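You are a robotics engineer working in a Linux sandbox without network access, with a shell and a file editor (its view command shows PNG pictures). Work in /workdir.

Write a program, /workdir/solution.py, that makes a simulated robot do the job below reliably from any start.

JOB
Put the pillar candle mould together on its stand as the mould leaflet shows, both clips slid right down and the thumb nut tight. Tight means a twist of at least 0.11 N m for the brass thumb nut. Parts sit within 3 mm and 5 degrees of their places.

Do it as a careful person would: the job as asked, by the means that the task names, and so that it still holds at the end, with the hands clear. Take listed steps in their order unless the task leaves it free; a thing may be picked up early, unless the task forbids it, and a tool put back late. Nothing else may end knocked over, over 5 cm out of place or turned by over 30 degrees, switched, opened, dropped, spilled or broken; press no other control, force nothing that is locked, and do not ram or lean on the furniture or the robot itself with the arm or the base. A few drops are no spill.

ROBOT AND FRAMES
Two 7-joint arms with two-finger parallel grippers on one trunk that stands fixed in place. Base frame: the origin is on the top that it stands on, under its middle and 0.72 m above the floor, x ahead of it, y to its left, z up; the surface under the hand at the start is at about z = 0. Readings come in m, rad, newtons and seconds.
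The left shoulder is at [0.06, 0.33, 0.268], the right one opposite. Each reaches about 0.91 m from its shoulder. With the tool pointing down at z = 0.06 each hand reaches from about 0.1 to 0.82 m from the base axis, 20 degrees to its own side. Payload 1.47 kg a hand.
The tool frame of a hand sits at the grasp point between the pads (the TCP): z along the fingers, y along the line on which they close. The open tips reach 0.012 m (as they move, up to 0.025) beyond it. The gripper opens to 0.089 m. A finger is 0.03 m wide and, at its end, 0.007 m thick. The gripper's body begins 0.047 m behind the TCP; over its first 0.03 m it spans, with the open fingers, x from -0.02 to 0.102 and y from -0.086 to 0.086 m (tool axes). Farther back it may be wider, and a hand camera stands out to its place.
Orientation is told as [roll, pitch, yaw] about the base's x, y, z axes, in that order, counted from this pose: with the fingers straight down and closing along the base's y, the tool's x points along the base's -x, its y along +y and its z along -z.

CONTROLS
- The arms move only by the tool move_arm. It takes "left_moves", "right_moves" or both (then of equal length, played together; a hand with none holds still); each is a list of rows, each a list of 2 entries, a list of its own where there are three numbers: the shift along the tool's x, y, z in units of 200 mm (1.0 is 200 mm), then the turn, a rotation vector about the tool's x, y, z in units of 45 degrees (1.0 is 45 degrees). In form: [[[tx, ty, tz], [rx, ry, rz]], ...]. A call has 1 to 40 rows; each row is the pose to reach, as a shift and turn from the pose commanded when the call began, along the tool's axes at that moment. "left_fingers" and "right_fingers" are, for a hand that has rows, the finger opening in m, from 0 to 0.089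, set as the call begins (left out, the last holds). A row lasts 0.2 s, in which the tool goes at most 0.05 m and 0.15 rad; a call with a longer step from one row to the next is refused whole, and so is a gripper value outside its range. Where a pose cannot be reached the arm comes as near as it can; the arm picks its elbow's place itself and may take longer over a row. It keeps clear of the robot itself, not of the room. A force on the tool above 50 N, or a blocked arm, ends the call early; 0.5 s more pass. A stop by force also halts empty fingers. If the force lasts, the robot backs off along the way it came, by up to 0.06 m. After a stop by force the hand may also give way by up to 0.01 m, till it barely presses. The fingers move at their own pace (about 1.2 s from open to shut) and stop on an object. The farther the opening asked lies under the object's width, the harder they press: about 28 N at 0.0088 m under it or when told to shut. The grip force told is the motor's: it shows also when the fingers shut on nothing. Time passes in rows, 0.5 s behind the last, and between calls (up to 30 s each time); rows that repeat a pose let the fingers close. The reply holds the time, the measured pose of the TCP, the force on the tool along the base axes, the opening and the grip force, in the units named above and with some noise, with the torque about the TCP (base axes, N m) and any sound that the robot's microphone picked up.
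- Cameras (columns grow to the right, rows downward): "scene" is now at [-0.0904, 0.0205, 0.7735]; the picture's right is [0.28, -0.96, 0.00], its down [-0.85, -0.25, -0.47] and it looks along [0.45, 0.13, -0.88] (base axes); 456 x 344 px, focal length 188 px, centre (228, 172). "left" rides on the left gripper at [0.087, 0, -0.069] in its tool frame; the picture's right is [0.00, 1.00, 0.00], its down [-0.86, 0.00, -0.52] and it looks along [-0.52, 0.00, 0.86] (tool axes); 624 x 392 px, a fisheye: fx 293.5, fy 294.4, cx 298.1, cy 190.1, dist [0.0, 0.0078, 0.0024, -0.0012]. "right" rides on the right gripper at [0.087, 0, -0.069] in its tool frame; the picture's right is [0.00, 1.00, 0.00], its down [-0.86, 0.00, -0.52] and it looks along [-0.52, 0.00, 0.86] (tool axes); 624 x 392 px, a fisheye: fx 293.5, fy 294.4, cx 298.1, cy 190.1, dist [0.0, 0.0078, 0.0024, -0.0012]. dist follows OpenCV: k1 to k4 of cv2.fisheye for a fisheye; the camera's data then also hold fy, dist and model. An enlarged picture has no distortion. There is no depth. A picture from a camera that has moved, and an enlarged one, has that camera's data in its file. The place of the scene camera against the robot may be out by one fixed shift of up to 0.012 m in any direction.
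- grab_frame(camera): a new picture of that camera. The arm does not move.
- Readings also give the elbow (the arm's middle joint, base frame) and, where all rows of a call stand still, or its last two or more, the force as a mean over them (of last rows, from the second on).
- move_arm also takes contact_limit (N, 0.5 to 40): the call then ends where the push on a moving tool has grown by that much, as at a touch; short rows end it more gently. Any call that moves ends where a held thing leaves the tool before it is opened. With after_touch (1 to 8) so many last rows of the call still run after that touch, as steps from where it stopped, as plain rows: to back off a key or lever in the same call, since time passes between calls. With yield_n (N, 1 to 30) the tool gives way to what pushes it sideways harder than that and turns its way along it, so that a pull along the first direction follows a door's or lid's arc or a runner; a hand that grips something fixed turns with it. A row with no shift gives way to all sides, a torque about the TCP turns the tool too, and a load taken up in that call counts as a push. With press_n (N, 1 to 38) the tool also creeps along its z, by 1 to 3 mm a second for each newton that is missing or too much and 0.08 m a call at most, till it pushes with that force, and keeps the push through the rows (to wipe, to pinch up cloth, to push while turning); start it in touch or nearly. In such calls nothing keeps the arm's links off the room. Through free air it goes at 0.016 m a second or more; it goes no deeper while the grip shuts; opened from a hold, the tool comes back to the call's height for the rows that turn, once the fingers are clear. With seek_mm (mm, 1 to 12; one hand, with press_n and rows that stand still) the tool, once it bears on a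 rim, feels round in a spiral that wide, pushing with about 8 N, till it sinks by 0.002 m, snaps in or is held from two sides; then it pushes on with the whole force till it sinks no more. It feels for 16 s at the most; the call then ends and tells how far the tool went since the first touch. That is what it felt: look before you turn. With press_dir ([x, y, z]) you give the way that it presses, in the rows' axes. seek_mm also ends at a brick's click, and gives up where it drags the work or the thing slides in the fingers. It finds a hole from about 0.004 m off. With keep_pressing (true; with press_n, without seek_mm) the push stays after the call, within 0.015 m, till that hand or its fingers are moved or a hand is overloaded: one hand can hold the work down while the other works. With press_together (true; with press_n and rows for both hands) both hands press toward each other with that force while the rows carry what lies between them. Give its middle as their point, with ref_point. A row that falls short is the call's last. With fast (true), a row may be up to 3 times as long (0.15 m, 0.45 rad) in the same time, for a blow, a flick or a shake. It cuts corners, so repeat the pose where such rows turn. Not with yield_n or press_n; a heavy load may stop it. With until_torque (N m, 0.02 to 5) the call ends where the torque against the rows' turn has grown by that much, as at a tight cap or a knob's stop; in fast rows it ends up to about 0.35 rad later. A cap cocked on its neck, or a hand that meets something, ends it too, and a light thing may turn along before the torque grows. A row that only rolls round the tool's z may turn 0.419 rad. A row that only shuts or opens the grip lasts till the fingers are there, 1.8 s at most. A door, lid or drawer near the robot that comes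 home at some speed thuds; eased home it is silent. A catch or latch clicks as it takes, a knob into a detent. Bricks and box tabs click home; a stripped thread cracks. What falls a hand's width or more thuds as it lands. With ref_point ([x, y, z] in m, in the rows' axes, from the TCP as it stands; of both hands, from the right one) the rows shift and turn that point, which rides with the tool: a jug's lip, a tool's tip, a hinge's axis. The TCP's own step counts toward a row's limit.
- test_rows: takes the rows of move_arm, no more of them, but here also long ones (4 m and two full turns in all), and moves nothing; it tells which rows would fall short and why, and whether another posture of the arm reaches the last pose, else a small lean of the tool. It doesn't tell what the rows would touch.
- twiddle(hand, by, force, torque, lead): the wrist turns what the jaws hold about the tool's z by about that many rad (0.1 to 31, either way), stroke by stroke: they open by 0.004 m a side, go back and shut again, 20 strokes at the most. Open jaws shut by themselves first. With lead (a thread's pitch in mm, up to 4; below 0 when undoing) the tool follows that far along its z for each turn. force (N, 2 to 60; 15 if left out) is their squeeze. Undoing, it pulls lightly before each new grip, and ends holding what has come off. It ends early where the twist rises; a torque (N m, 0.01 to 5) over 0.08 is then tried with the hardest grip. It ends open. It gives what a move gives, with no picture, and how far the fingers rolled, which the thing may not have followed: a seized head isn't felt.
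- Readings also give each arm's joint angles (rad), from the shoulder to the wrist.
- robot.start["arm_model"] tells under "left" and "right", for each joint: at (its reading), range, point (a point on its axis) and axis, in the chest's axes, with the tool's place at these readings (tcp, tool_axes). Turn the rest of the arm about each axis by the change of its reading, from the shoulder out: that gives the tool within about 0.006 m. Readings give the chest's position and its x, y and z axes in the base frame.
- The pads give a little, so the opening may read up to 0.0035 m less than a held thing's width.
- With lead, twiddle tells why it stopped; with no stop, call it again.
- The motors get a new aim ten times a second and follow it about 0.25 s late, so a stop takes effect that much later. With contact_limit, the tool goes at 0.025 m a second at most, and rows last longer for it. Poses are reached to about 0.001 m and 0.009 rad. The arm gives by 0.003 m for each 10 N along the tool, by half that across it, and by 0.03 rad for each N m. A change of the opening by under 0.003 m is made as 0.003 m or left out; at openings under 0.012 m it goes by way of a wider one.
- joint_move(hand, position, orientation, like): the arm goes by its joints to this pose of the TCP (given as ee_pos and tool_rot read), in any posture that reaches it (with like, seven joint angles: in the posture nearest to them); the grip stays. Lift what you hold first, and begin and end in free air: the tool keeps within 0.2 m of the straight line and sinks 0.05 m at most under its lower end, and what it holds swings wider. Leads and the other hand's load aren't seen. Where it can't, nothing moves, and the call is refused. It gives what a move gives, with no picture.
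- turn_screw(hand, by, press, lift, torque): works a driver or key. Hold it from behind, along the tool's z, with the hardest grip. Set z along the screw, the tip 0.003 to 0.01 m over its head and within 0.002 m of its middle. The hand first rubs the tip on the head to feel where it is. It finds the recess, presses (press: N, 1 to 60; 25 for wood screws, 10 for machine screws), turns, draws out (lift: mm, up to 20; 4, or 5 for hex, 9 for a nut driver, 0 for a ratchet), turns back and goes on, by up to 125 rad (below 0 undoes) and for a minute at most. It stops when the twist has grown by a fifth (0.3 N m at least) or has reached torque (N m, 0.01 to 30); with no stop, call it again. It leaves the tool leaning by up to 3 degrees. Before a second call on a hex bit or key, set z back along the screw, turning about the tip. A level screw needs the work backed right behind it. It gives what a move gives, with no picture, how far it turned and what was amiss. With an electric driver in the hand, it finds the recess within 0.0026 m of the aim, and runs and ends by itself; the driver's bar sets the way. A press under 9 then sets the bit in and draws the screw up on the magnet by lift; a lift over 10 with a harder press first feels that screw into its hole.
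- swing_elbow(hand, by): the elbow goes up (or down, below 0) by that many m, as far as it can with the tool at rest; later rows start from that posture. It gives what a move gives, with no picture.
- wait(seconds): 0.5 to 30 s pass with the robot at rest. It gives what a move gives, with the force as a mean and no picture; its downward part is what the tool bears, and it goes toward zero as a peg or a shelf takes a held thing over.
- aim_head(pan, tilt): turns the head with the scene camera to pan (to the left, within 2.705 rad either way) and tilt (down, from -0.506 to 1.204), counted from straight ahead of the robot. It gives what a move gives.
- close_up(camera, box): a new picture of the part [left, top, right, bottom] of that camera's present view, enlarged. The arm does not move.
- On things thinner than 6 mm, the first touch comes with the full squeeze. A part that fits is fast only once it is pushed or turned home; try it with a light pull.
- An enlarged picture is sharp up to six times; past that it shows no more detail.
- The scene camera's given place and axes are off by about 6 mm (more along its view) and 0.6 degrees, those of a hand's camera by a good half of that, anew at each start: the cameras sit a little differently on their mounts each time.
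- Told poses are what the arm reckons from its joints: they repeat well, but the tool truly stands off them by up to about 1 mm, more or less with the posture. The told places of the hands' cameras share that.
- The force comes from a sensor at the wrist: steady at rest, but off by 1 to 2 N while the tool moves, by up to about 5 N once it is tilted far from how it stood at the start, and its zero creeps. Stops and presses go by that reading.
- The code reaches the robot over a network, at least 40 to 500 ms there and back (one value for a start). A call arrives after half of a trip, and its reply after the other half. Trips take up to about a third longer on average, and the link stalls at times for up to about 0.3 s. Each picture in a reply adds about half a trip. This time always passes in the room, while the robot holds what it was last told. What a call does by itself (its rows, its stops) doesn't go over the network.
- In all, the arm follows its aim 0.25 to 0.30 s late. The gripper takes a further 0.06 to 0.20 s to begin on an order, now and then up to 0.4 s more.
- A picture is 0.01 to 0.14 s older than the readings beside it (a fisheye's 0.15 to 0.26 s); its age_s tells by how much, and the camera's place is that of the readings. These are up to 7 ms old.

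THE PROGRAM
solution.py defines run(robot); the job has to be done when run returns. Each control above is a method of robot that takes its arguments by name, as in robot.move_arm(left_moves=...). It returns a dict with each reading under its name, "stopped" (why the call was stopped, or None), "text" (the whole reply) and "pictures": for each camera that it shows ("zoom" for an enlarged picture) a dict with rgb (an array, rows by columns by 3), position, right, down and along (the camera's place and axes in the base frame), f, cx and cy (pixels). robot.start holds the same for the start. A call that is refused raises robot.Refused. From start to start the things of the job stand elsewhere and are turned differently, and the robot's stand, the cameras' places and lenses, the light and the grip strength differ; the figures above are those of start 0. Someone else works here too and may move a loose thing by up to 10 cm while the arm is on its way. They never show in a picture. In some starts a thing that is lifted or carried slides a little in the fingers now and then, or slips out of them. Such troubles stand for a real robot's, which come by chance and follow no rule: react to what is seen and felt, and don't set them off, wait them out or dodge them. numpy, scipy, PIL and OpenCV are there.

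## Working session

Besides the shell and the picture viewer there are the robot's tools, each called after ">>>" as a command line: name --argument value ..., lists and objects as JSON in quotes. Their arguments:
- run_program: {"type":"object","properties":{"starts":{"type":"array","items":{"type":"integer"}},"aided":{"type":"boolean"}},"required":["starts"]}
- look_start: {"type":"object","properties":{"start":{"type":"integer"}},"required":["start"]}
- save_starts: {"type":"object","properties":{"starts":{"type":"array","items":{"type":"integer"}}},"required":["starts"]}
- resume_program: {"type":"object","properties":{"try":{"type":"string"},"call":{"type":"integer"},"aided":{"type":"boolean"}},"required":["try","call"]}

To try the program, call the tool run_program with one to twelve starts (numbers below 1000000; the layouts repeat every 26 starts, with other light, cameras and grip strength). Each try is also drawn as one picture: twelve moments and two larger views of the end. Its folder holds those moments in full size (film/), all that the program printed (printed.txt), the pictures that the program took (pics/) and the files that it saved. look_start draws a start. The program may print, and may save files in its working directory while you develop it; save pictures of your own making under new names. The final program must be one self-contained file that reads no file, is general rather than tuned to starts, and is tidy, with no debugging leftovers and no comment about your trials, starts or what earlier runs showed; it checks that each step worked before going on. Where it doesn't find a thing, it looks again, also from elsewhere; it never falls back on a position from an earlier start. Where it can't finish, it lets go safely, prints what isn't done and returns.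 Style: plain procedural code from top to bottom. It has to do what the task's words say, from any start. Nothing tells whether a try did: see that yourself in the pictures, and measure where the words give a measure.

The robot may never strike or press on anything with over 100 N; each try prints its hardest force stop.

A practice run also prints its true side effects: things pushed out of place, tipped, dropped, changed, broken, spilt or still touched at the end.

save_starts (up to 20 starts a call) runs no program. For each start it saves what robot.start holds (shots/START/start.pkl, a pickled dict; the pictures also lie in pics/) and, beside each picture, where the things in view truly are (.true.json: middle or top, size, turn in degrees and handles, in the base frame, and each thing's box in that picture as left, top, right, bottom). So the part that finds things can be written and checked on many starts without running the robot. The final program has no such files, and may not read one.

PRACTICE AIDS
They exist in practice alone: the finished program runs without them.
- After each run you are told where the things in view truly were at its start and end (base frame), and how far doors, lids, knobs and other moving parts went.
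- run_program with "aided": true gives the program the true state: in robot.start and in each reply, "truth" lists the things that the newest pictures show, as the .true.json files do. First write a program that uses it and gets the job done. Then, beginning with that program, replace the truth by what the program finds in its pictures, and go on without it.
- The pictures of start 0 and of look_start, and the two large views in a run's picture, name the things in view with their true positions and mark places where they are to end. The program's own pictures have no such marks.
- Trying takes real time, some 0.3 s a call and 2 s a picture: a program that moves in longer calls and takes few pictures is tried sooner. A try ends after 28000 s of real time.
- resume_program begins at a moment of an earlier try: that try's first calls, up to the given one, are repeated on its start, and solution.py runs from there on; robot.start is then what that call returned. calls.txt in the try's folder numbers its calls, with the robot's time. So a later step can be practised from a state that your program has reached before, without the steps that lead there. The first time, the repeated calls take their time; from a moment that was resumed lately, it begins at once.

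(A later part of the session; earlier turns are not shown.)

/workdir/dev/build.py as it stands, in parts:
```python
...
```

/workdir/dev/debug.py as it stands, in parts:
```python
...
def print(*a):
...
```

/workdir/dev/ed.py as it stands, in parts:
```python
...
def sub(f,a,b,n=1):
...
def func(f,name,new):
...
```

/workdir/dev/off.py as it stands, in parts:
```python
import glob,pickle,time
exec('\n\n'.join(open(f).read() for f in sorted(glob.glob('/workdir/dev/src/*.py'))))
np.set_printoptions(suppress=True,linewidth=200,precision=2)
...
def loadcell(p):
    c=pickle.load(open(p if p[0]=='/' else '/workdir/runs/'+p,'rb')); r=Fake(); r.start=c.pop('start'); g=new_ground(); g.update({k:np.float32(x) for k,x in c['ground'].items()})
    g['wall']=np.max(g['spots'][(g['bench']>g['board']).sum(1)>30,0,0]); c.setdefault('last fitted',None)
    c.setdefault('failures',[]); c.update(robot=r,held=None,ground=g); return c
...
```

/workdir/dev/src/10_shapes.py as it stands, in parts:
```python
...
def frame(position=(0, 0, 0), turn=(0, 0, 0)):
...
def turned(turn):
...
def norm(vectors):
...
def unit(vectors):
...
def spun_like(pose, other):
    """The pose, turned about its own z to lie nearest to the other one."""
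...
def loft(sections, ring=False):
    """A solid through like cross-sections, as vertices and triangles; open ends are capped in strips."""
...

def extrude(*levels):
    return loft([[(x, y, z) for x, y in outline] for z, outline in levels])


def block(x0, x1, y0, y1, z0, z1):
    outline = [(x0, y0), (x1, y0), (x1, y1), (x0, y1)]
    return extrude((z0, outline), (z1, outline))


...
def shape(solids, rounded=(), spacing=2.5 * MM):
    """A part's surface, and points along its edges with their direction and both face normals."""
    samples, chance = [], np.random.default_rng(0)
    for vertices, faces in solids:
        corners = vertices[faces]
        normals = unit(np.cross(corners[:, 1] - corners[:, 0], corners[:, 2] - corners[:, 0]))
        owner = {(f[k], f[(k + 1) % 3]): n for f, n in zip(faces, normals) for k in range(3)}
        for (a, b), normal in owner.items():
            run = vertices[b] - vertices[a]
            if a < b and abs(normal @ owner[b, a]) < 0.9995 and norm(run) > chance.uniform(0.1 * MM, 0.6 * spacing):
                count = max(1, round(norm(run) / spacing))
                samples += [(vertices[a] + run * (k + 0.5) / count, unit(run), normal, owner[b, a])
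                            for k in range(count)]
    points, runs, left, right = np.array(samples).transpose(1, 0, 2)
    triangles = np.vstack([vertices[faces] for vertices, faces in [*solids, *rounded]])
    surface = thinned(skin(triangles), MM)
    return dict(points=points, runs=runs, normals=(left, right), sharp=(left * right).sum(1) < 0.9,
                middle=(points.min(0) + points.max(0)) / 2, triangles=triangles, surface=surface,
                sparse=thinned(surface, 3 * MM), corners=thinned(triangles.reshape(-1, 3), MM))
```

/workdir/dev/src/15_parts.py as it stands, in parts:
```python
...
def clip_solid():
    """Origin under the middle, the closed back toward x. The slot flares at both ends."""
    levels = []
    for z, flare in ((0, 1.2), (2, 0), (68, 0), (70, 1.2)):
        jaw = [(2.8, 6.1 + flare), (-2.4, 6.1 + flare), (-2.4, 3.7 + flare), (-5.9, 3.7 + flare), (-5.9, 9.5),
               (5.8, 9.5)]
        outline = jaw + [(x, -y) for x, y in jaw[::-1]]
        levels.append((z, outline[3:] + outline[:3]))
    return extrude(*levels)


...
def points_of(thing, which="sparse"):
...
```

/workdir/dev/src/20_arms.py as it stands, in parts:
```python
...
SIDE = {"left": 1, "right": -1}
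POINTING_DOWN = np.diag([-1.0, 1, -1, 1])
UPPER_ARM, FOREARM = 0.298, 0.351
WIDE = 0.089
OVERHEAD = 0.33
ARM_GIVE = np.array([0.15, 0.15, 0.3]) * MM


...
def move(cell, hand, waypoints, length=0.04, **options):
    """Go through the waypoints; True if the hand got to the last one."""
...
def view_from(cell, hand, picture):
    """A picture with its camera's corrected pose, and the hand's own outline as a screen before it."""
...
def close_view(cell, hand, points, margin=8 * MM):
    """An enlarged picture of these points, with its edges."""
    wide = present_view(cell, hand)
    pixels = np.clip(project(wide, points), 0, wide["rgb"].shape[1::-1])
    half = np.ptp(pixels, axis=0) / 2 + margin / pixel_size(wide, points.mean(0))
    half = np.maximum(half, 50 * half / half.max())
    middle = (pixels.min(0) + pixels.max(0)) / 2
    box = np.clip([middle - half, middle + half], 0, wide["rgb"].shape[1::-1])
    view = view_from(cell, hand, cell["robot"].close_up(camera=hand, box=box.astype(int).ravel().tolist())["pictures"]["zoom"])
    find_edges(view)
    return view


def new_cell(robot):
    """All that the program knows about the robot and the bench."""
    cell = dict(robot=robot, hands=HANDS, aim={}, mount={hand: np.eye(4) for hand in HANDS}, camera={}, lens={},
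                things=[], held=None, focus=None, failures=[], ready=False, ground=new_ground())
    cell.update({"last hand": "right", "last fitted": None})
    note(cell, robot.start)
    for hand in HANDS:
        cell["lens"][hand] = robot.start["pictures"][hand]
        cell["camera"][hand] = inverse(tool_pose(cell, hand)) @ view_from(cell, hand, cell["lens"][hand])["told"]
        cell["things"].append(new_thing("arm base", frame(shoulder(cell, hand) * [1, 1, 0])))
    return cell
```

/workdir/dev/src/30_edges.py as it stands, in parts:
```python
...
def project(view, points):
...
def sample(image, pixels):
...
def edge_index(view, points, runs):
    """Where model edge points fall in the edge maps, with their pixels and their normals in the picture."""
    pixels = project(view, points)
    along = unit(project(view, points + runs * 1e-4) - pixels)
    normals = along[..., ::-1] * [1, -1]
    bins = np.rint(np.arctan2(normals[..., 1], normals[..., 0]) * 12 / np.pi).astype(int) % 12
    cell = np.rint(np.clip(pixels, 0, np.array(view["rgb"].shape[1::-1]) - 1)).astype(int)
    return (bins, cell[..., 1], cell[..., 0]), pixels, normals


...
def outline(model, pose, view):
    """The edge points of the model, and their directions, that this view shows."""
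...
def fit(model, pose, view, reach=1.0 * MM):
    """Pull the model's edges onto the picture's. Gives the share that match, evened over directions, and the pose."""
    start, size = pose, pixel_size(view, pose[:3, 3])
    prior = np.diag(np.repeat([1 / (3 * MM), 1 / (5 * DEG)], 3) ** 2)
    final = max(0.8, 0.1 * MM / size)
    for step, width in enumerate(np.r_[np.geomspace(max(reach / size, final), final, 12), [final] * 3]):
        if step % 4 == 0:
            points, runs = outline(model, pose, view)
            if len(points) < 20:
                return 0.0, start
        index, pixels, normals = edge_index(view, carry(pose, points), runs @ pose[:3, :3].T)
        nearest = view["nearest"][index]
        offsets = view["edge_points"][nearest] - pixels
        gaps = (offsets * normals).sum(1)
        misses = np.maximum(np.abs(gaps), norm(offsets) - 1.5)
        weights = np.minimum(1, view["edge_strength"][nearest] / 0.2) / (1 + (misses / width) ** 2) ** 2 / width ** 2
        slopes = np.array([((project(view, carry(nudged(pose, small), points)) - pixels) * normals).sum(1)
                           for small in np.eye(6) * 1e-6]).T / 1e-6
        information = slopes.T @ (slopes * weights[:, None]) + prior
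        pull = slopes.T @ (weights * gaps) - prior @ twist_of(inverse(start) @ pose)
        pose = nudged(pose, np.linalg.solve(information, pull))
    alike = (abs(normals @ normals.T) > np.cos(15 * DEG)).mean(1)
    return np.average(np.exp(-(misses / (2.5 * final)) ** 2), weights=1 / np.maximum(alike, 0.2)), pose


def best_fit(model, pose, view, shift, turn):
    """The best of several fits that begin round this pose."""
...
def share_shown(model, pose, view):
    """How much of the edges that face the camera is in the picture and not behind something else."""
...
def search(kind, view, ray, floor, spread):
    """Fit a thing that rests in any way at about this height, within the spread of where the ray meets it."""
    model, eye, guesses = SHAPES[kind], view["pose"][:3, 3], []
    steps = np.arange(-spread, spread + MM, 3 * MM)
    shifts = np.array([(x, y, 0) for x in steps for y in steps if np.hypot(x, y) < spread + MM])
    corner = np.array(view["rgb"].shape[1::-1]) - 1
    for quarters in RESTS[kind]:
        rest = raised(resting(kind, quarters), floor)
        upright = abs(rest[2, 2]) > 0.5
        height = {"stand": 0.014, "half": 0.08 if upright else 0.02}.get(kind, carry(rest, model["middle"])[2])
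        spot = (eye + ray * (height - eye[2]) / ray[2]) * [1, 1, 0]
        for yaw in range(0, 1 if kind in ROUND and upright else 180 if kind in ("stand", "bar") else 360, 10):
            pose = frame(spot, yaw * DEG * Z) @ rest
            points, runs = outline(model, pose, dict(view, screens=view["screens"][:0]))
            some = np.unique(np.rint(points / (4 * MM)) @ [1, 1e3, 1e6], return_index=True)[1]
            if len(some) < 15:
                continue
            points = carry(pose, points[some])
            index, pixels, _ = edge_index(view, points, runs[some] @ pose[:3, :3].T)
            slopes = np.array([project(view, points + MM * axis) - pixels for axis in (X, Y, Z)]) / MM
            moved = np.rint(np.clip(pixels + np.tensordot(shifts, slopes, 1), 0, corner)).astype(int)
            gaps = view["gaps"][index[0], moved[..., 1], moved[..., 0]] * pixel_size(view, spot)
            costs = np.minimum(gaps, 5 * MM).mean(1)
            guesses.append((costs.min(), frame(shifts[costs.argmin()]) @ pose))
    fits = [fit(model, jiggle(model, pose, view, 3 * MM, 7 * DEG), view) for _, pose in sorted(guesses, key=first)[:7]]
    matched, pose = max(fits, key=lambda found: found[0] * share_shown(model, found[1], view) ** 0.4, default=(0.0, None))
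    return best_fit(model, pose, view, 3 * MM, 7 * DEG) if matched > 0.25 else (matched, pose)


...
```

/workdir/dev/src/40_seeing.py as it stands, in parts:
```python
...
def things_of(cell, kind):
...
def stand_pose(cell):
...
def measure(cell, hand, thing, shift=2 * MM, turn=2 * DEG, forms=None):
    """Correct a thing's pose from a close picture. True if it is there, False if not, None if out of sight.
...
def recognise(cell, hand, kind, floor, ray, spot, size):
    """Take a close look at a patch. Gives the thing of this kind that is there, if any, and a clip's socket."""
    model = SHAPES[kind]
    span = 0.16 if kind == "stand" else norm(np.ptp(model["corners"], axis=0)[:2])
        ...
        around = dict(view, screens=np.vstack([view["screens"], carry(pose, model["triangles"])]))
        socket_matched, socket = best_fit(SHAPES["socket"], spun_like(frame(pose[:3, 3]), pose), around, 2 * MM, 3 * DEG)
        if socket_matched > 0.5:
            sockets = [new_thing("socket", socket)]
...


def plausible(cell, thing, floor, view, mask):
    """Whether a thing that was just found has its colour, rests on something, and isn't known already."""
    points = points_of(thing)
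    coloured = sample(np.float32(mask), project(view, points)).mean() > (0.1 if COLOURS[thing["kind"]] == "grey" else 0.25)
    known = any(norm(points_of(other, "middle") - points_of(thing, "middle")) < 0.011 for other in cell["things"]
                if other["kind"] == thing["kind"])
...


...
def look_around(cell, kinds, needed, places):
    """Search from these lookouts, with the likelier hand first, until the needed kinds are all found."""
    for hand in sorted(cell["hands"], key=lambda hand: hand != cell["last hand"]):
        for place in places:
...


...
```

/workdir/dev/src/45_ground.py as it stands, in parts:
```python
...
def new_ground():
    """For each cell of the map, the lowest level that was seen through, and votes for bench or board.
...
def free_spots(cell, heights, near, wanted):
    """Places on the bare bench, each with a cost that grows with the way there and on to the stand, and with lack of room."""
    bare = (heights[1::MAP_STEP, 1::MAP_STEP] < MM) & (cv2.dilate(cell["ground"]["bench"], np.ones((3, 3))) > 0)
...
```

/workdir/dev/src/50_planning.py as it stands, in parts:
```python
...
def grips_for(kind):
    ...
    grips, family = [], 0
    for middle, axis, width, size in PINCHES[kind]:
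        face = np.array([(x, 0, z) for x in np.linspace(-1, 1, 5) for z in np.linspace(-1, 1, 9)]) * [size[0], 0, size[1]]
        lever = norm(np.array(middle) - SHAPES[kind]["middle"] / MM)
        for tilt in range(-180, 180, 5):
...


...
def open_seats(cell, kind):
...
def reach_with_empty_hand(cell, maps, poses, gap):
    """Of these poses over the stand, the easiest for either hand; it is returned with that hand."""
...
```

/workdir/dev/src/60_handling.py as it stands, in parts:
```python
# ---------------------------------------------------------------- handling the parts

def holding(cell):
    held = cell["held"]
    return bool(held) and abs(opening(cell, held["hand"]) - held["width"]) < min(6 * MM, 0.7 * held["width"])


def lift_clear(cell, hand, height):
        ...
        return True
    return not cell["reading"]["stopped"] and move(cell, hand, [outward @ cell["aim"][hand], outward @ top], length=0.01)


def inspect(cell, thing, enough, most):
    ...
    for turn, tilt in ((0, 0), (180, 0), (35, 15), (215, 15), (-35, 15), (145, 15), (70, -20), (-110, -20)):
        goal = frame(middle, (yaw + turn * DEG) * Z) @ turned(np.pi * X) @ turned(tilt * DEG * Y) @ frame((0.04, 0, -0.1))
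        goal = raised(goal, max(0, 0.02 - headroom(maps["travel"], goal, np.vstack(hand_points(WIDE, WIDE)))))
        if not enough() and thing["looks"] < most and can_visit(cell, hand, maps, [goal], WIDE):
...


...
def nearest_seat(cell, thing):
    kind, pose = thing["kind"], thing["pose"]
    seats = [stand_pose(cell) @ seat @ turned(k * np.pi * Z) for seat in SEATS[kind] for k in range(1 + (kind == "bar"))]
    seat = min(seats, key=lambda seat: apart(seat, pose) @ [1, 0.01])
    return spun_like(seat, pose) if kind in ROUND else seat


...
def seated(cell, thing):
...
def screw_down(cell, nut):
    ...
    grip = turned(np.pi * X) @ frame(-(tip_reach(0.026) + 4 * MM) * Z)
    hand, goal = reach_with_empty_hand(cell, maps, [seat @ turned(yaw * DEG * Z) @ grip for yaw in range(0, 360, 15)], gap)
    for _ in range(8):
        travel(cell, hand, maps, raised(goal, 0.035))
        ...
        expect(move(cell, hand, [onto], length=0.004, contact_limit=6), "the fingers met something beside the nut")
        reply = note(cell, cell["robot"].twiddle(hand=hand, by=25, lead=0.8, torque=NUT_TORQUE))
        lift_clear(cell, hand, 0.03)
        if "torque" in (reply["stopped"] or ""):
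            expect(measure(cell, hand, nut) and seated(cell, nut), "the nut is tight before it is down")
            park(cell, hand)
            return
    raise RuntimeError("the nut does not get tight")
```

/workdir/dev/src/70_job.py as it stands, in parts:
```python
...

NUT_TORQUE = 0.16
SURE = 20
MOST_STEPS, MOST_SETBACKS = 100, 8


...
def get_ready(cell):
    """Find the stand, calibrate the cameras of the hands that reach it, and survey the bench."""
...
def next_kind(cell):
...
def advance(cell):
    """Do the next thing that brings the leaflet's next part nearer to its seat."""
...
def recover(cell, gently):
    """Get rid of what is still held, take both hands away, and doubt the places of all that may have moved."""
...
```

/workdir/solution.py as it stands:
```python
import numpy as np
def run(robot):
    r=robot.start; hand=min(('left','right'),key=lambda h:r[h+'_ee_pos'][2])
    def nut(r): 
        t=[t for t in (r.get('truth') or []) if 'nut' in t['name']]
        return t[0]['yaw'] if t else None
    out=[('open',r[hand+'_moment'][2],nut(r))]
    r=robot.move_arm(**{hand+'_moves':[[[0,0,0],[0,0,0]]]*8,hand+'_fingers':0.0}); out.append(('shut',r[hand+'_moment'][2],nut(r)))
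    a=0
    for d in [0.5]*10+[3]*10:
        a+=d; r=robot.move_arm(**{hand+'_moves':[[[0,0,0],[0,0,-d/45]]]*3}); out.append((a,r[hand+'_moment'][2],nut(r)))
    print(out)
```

```bash
cd /workdir && cp -r dev/src /tmp/src_before_tidy && cat > /tmp/e.py <<'EOF'
import sys; sys.path.insert(0,'/workdir/dev')
from ed import *
sub('20','''    view = view_from(cell, hand, cell["robot"].close_up(camera=hand, box=box.astype(int).ravel().tolist())["pictures"]["zoom"])
''','''    reply = cell["robot"].close_up(camera=hand, box=box.astype(int).ravel().tolist())
    view = view_from(cell, hand, reply["pictures"]["zoom"])
''')
sub('30','''    matched, pose = max(fits, key=lambda found: found[0] * share_shown(model, found[1], view) ** 0.4, default=(0.0, None))
''','''    if not fits:
        return 0.0, None
    matched, pose = max(fits, key=lambda found: found[0] * share_shown(model, found[1], view) ** 0.4)
''')
sub('30','''    alike = (abs(normals @ normals.T) > np.cos(15 * DEG)).mean(1)
    return np.average(np.exp(-(misses / (2.5 * final)) ** 2), weights=1 / np.maximum(alike, 0.2)), pose''','''    parallel = (abs(normals @ normals.T) > np.cos(15 * DEG)).mean(1)
    return np.average(np.exp(-(misses / (2.5 * final)) ** 2), weights=1 / np.maximum(parallel, 0.2)), pose''')
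sub('30','''    cell = np.rint(np.clip(pixels, 0, np.array(view["rgb"].shape[1::-1]) - 1)).astype(int)
    return (bins, cell[..., 1], cell[..., 0]), pixels, normals''','''    whole = np.rint(np.clip(pixels, 0, np.array(view["rgb"].shape[1::-1]) - 1)).astype(int)
    return (bins, whole[..., 1], whole[..., 0]), pixels, normals''')
sub('40','''        socket_matched, socket = best_fit(SHAPES["socket"], spun_like(frame(pose[:3, 3]), pose), around, 2 * MM, 3 * DEG)
''','''        upright = spun_like(frame(pose[:3, 3]), pose)
        socket_matched, socket = best_fit(SHAPES["socket"], upright, around, 2 * MM, 3 * DEG)
''')
sub('40','''    points = points_of(thing)
    coloured = sample(np.float32(mask), project(view, points)).mean() > (0.1 if COLOURS[thing["kind"]] == "grey" else 0.25)
''','''    points, least = points_of(thing), 0.1 if COLOURS[thing["kind"]] == "grey" else 0.25
    coloured = sample(np.float32(mask), project(view, points)).mean() > least
''')
sub('45','''"""Places on the bare bench, each with a cost that grows with the way there and on to the stand, and with lack of room."""''','''"""Places on the bare bench, with costs for lack of room and for the way there and on to the stand."""''')
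sub('50','''    for middle, axis, width, size in PINCHES[kind]:
        face = np.array([(x, 0, z) for x in np.linspace(-1, 1, 5) for z in np.linspace(-1, 1, 9)]) * [size[0], 0, size[1]]
''','''    for middle, axis, width, (level, upright) in PINCHES[kind]:
        face = np.array([(x * level, 0, z * upright) for x in np.linspace(-1, 1, 5) for z in np.linspace(-1, 1, 9)])
''')
sub('60','''    return not cell["reading"]["stopped"] and move(cell, hand, [outward @ cell["aim"][hand], outward @ top], length=0.01)
''','''    detour = [outward @ cell["aim"][hand], outward @ top]
    return not cell["reading"]["stopped"] and move(cell, hand, detour, length=0.01)
''')
sub('60','''        goal = frame(middle, (yaw + turn * DEG) * Z) @ turned(np.pi * X) @ turned(tilt * DEG * Y) @ frame((0.04, 0, -0.1))
''','''        goal = frame(middle, (yaw + turn * DEG) * Z) @ DOWNWARD @ turned(tilt * DEG * Y) @ frame((0.04, 0, -0.1))
''')
sub('60','''    seats = [stand_pose(cell) @ seat @ turned(k * np.pi * Z) for seat in SEATS[kind] for k in range(1 + (kind == "bar"))]
''','''    spins = (0, np.pi) if kind == "bar" else (0,)
    seats = [stand_pose(cell) @ seat @ turned(spin * Z) for seat, spin in product(SEATS[kind], spins)]
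''')
sub('60','turned(np.pi * X)','DOWNWARD',0)
sub('50','turned(np.pi * X)','DOWNWARD',0)
sub('20','turned(np.pi * X)','DOWNWARD',0)
sub('20','''POINTING_DOWN = np.diag([-1.0, 1, -1, 1])
''','''DOWNWARD = turned(np.pi * X)
ZERO_ORIENTATION = np.diag([-1.0, 1, -1, 1])
''')
sub('20','POINTING_DOWN','ZERO_ORIENTATION',0)
sub('60','''    hand, goal = reach_with_empty_hand(cell, maps, [seat @ turned(yaw * DEG * Z) @ grip for yaw in range(0, 360, 15)], gap)
''','''    poses = [seat @ turned(yaw * DEG * Z) @ grip for yaw in range(0, 360, 15)]
    hand, goal = reach_with_empty_hand(cell, maps, poses, gap)
''')
sub('60','''"the nut is tight before it is down")
''','''"the nut is tight before it is down")
            measure(cell, hand, things_of(cell, "bar")[0], 2 * MM, 5 * DEG)
''')
sub('60','''# ---------------------------------------------------------------- handling the parts
''','''# ---------------------------------------------------------------- handling the parts

NUT_TORQUE = 0.16  # N m, with a margin over the 0.11 that counts as tight
THREAD_PITCH = 0.8  # mm

''')
sub('60','lead=0.8','lead=THREAD_PITCH')
sub('10','''def extrude(*levels):
    return loft([[(x, y, z) for x, y in outline] for z, outline in levels])''','''def extrude(*levels):
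    return loft([[(x, y, z) for x, y in contour] for z, contour in levels])''')
sub('10','''    outline = [(x0, y0), (x1, y0), (x1, y1), (x0, y1)]
    return extrude((z0, outline), (z1, outline))''','''    contour = [(x0, y0), (x1, y0), (x1, y1), (x0, y1)]
    return extrude((z0, contour), (z1, contour))''')
sub('10','''            run = vertices[b] - vertices[a]
            if a < b and abs(normal @ owner[b, a]) < 0.9995 and norm(run) > chance.uniform(0.1 * MM, 0.6 * spacing):
                count = max(1, round(norm(run) / spacing))
                samples += [(vertices[a] + run * (k + 0.5) / count, unit(run), normal, owner[b, a])''','''            edge = vertices[b] - vertices[a]
            if a < b and abs(normal @ owner[b, a]) < 0.9995 and norm(edge) > chance.uniform(0.1 * MM, 0.6 * spacing):
                count = max(1, round(norm(edge) / spacing))
                samples += [(vertices[a] + edge * (k + 0.5) / count, unit(edge), normal, owner[b, a])''')
sub('15','''        outline = jaw + [(x, -y) for x, y in jaw[::-1]]
        levels.append((z, outline[3:] + outline[:3]))''','''        contour = jaw + [(x, -y) for x, y in jaw[::-1]]
        levels.append((z, contour[3:] + contour[:3]))''')
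sub('70','''NUT_TORQUE = 0.16
SURE = 20
''','''SURE = 20  # the evidence, in edge points, from which a part's ends count as told apart
''')
func('70','attempt','''def tidy_up(cell):
    """Recover from a setback: gently, or else by lowering what is held and letting it go."""
    for gently in (True, False):
        try:
            recover(cell, gently)
            return
        except Exception as trouble:
            print(f"Setback: {trouble}.")
''')
func('70','persist','''def report(cell):
    if not cell["ready"]:
        print("Not done: nothing is assembled, as the stand could not be found and measured.")
        return
    undone = [kind for kind in SEATS
              if open_seats(cell, kind) or not all(seated(cell, part) for part in things_of(cell, kind))]
    if undone:
        print(f"Not done: these parts are not fitted: {', '.join(undone)}.")
    else:
        print("The mould is assembled and the nut is tight.")
''')
func('70','run','''def run(robot):
    cell, setbacks = new_cell(robot), 0
    for _ in range(MOST_STEPS):
        try:
            if not cell["ready"]:
                get_ready(cell)
            if not next_kind(cell):
                break
            advance(cell)
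            setbacks = 0
        except Exception as trouble:
            print(f"Setback: {trouble}.")
            tidy_up(cell)
            setbacks += 1
            if setbacks == MOST_SETBACKS:
                break
    report(cell)
''')
sub('70','MOST_STEPS, MOST_SETBACKS = 100, 8\n','MOST_STEPS = 100\nMOST_SETBACKS = 8  # in a row\n')
sub('20','''                things=[], held=None, focus=None, failures=[], ready=False, ground=new_ground())
    cell.update({"last hand": "right", "last fitted": None})
''','''                things=[], held=None, focus=None, failures=[], ready=False, ground=new_ground(),
                last_hand="right", last_fitted=None)
''')
for f in ('40','50'): sub(f,'"last hand"','"last_hand"',0)
sub('70','"last fitted"','"last_fitted"',0)
sub('20','''WIDE = 0.089
OVERHEAD = 0.33
ARM_GIVE = np.array([0.15, 0.15, 0.3]) * MM
''','''WIDE = 0.089  # the fingers' widest opening
OVERHEAD = 0.33  # a height above all that stands on the bench
ARM_GIVE = np.array([0.15, 0.15, 0.3]) * MM  # for each newton, along the tool's axes
''')
EOF
python3 /tmp/e.py; sed -i "s/c.setdefault('last fitted',None)/c.setdefault('last_fitted',None); c.setdefault('last_hand','right')/" dev/off.py; python3 dev/build.py final; awk 'length>120{print FILENAME": "FNR": "length": "$0}' dev/src/*.py; python3 dev/lint.py; grep -n '"last \|POINTING' solution.py; tail -48 solution.py; python3 dev/build.py
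```

```text
unused top {'run'}
UNDEFINED tidy_up {'trouble'}
UNDEFINED run {'trouble'}
1783 lines
            move(cell, held["hand"], [raised(aim, -lowest)], length=0.004, contact_limit=4)
        let_go(cell, 0.05)
        forget(cell, held["thing"])
    for hand in HANDS:
        if cell["aim"][hand][2, 3] < 0.17:
            lift_clear(cell, hand, 0.18 - cell["aim"][hand][2, 3])
        park(cell, hand)


def tidy_up(cell):
    """Recover from a setback: gently, or else by lowering what is held and letting it go."""
    for gently in (True, False):
        try:
            recover(cell, gently)
            return
        except Exception as trouble:
            print(f"Setback: {trouble}.")


def report(cell):
    if not cell["ready"]:
        print("Not done: nothing is assembled, as the stand could not be found and measured.")
        return
    undone = [kind for kind in SEATS
              if open_seats(cell, kind) or not all(seated(cell, part) for part in things_of(cell, kind))]
    if undone:
        print(f"Not done: these parts are not fitted: {', '.join(undone)}.")
    else:
        print("The mould is assembled and the nut is tight.")


def run(robot):
    cell, setbacks = new_cell(robot), 0
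    for _ in range(MOST_STEPS):
        try:
            if not cell["ready"]:
                get_ready(cell)
            if not next_kind(cell):
                break
            advance(cell)
            setbacks = 0
        except Exception as trouble:
            print(f"Setback: {trouble}.")
            tidy_up(cell)
            setbacks += 1
            if setbacks == MOST_SETBACKS:
                break
    report(cell)
```

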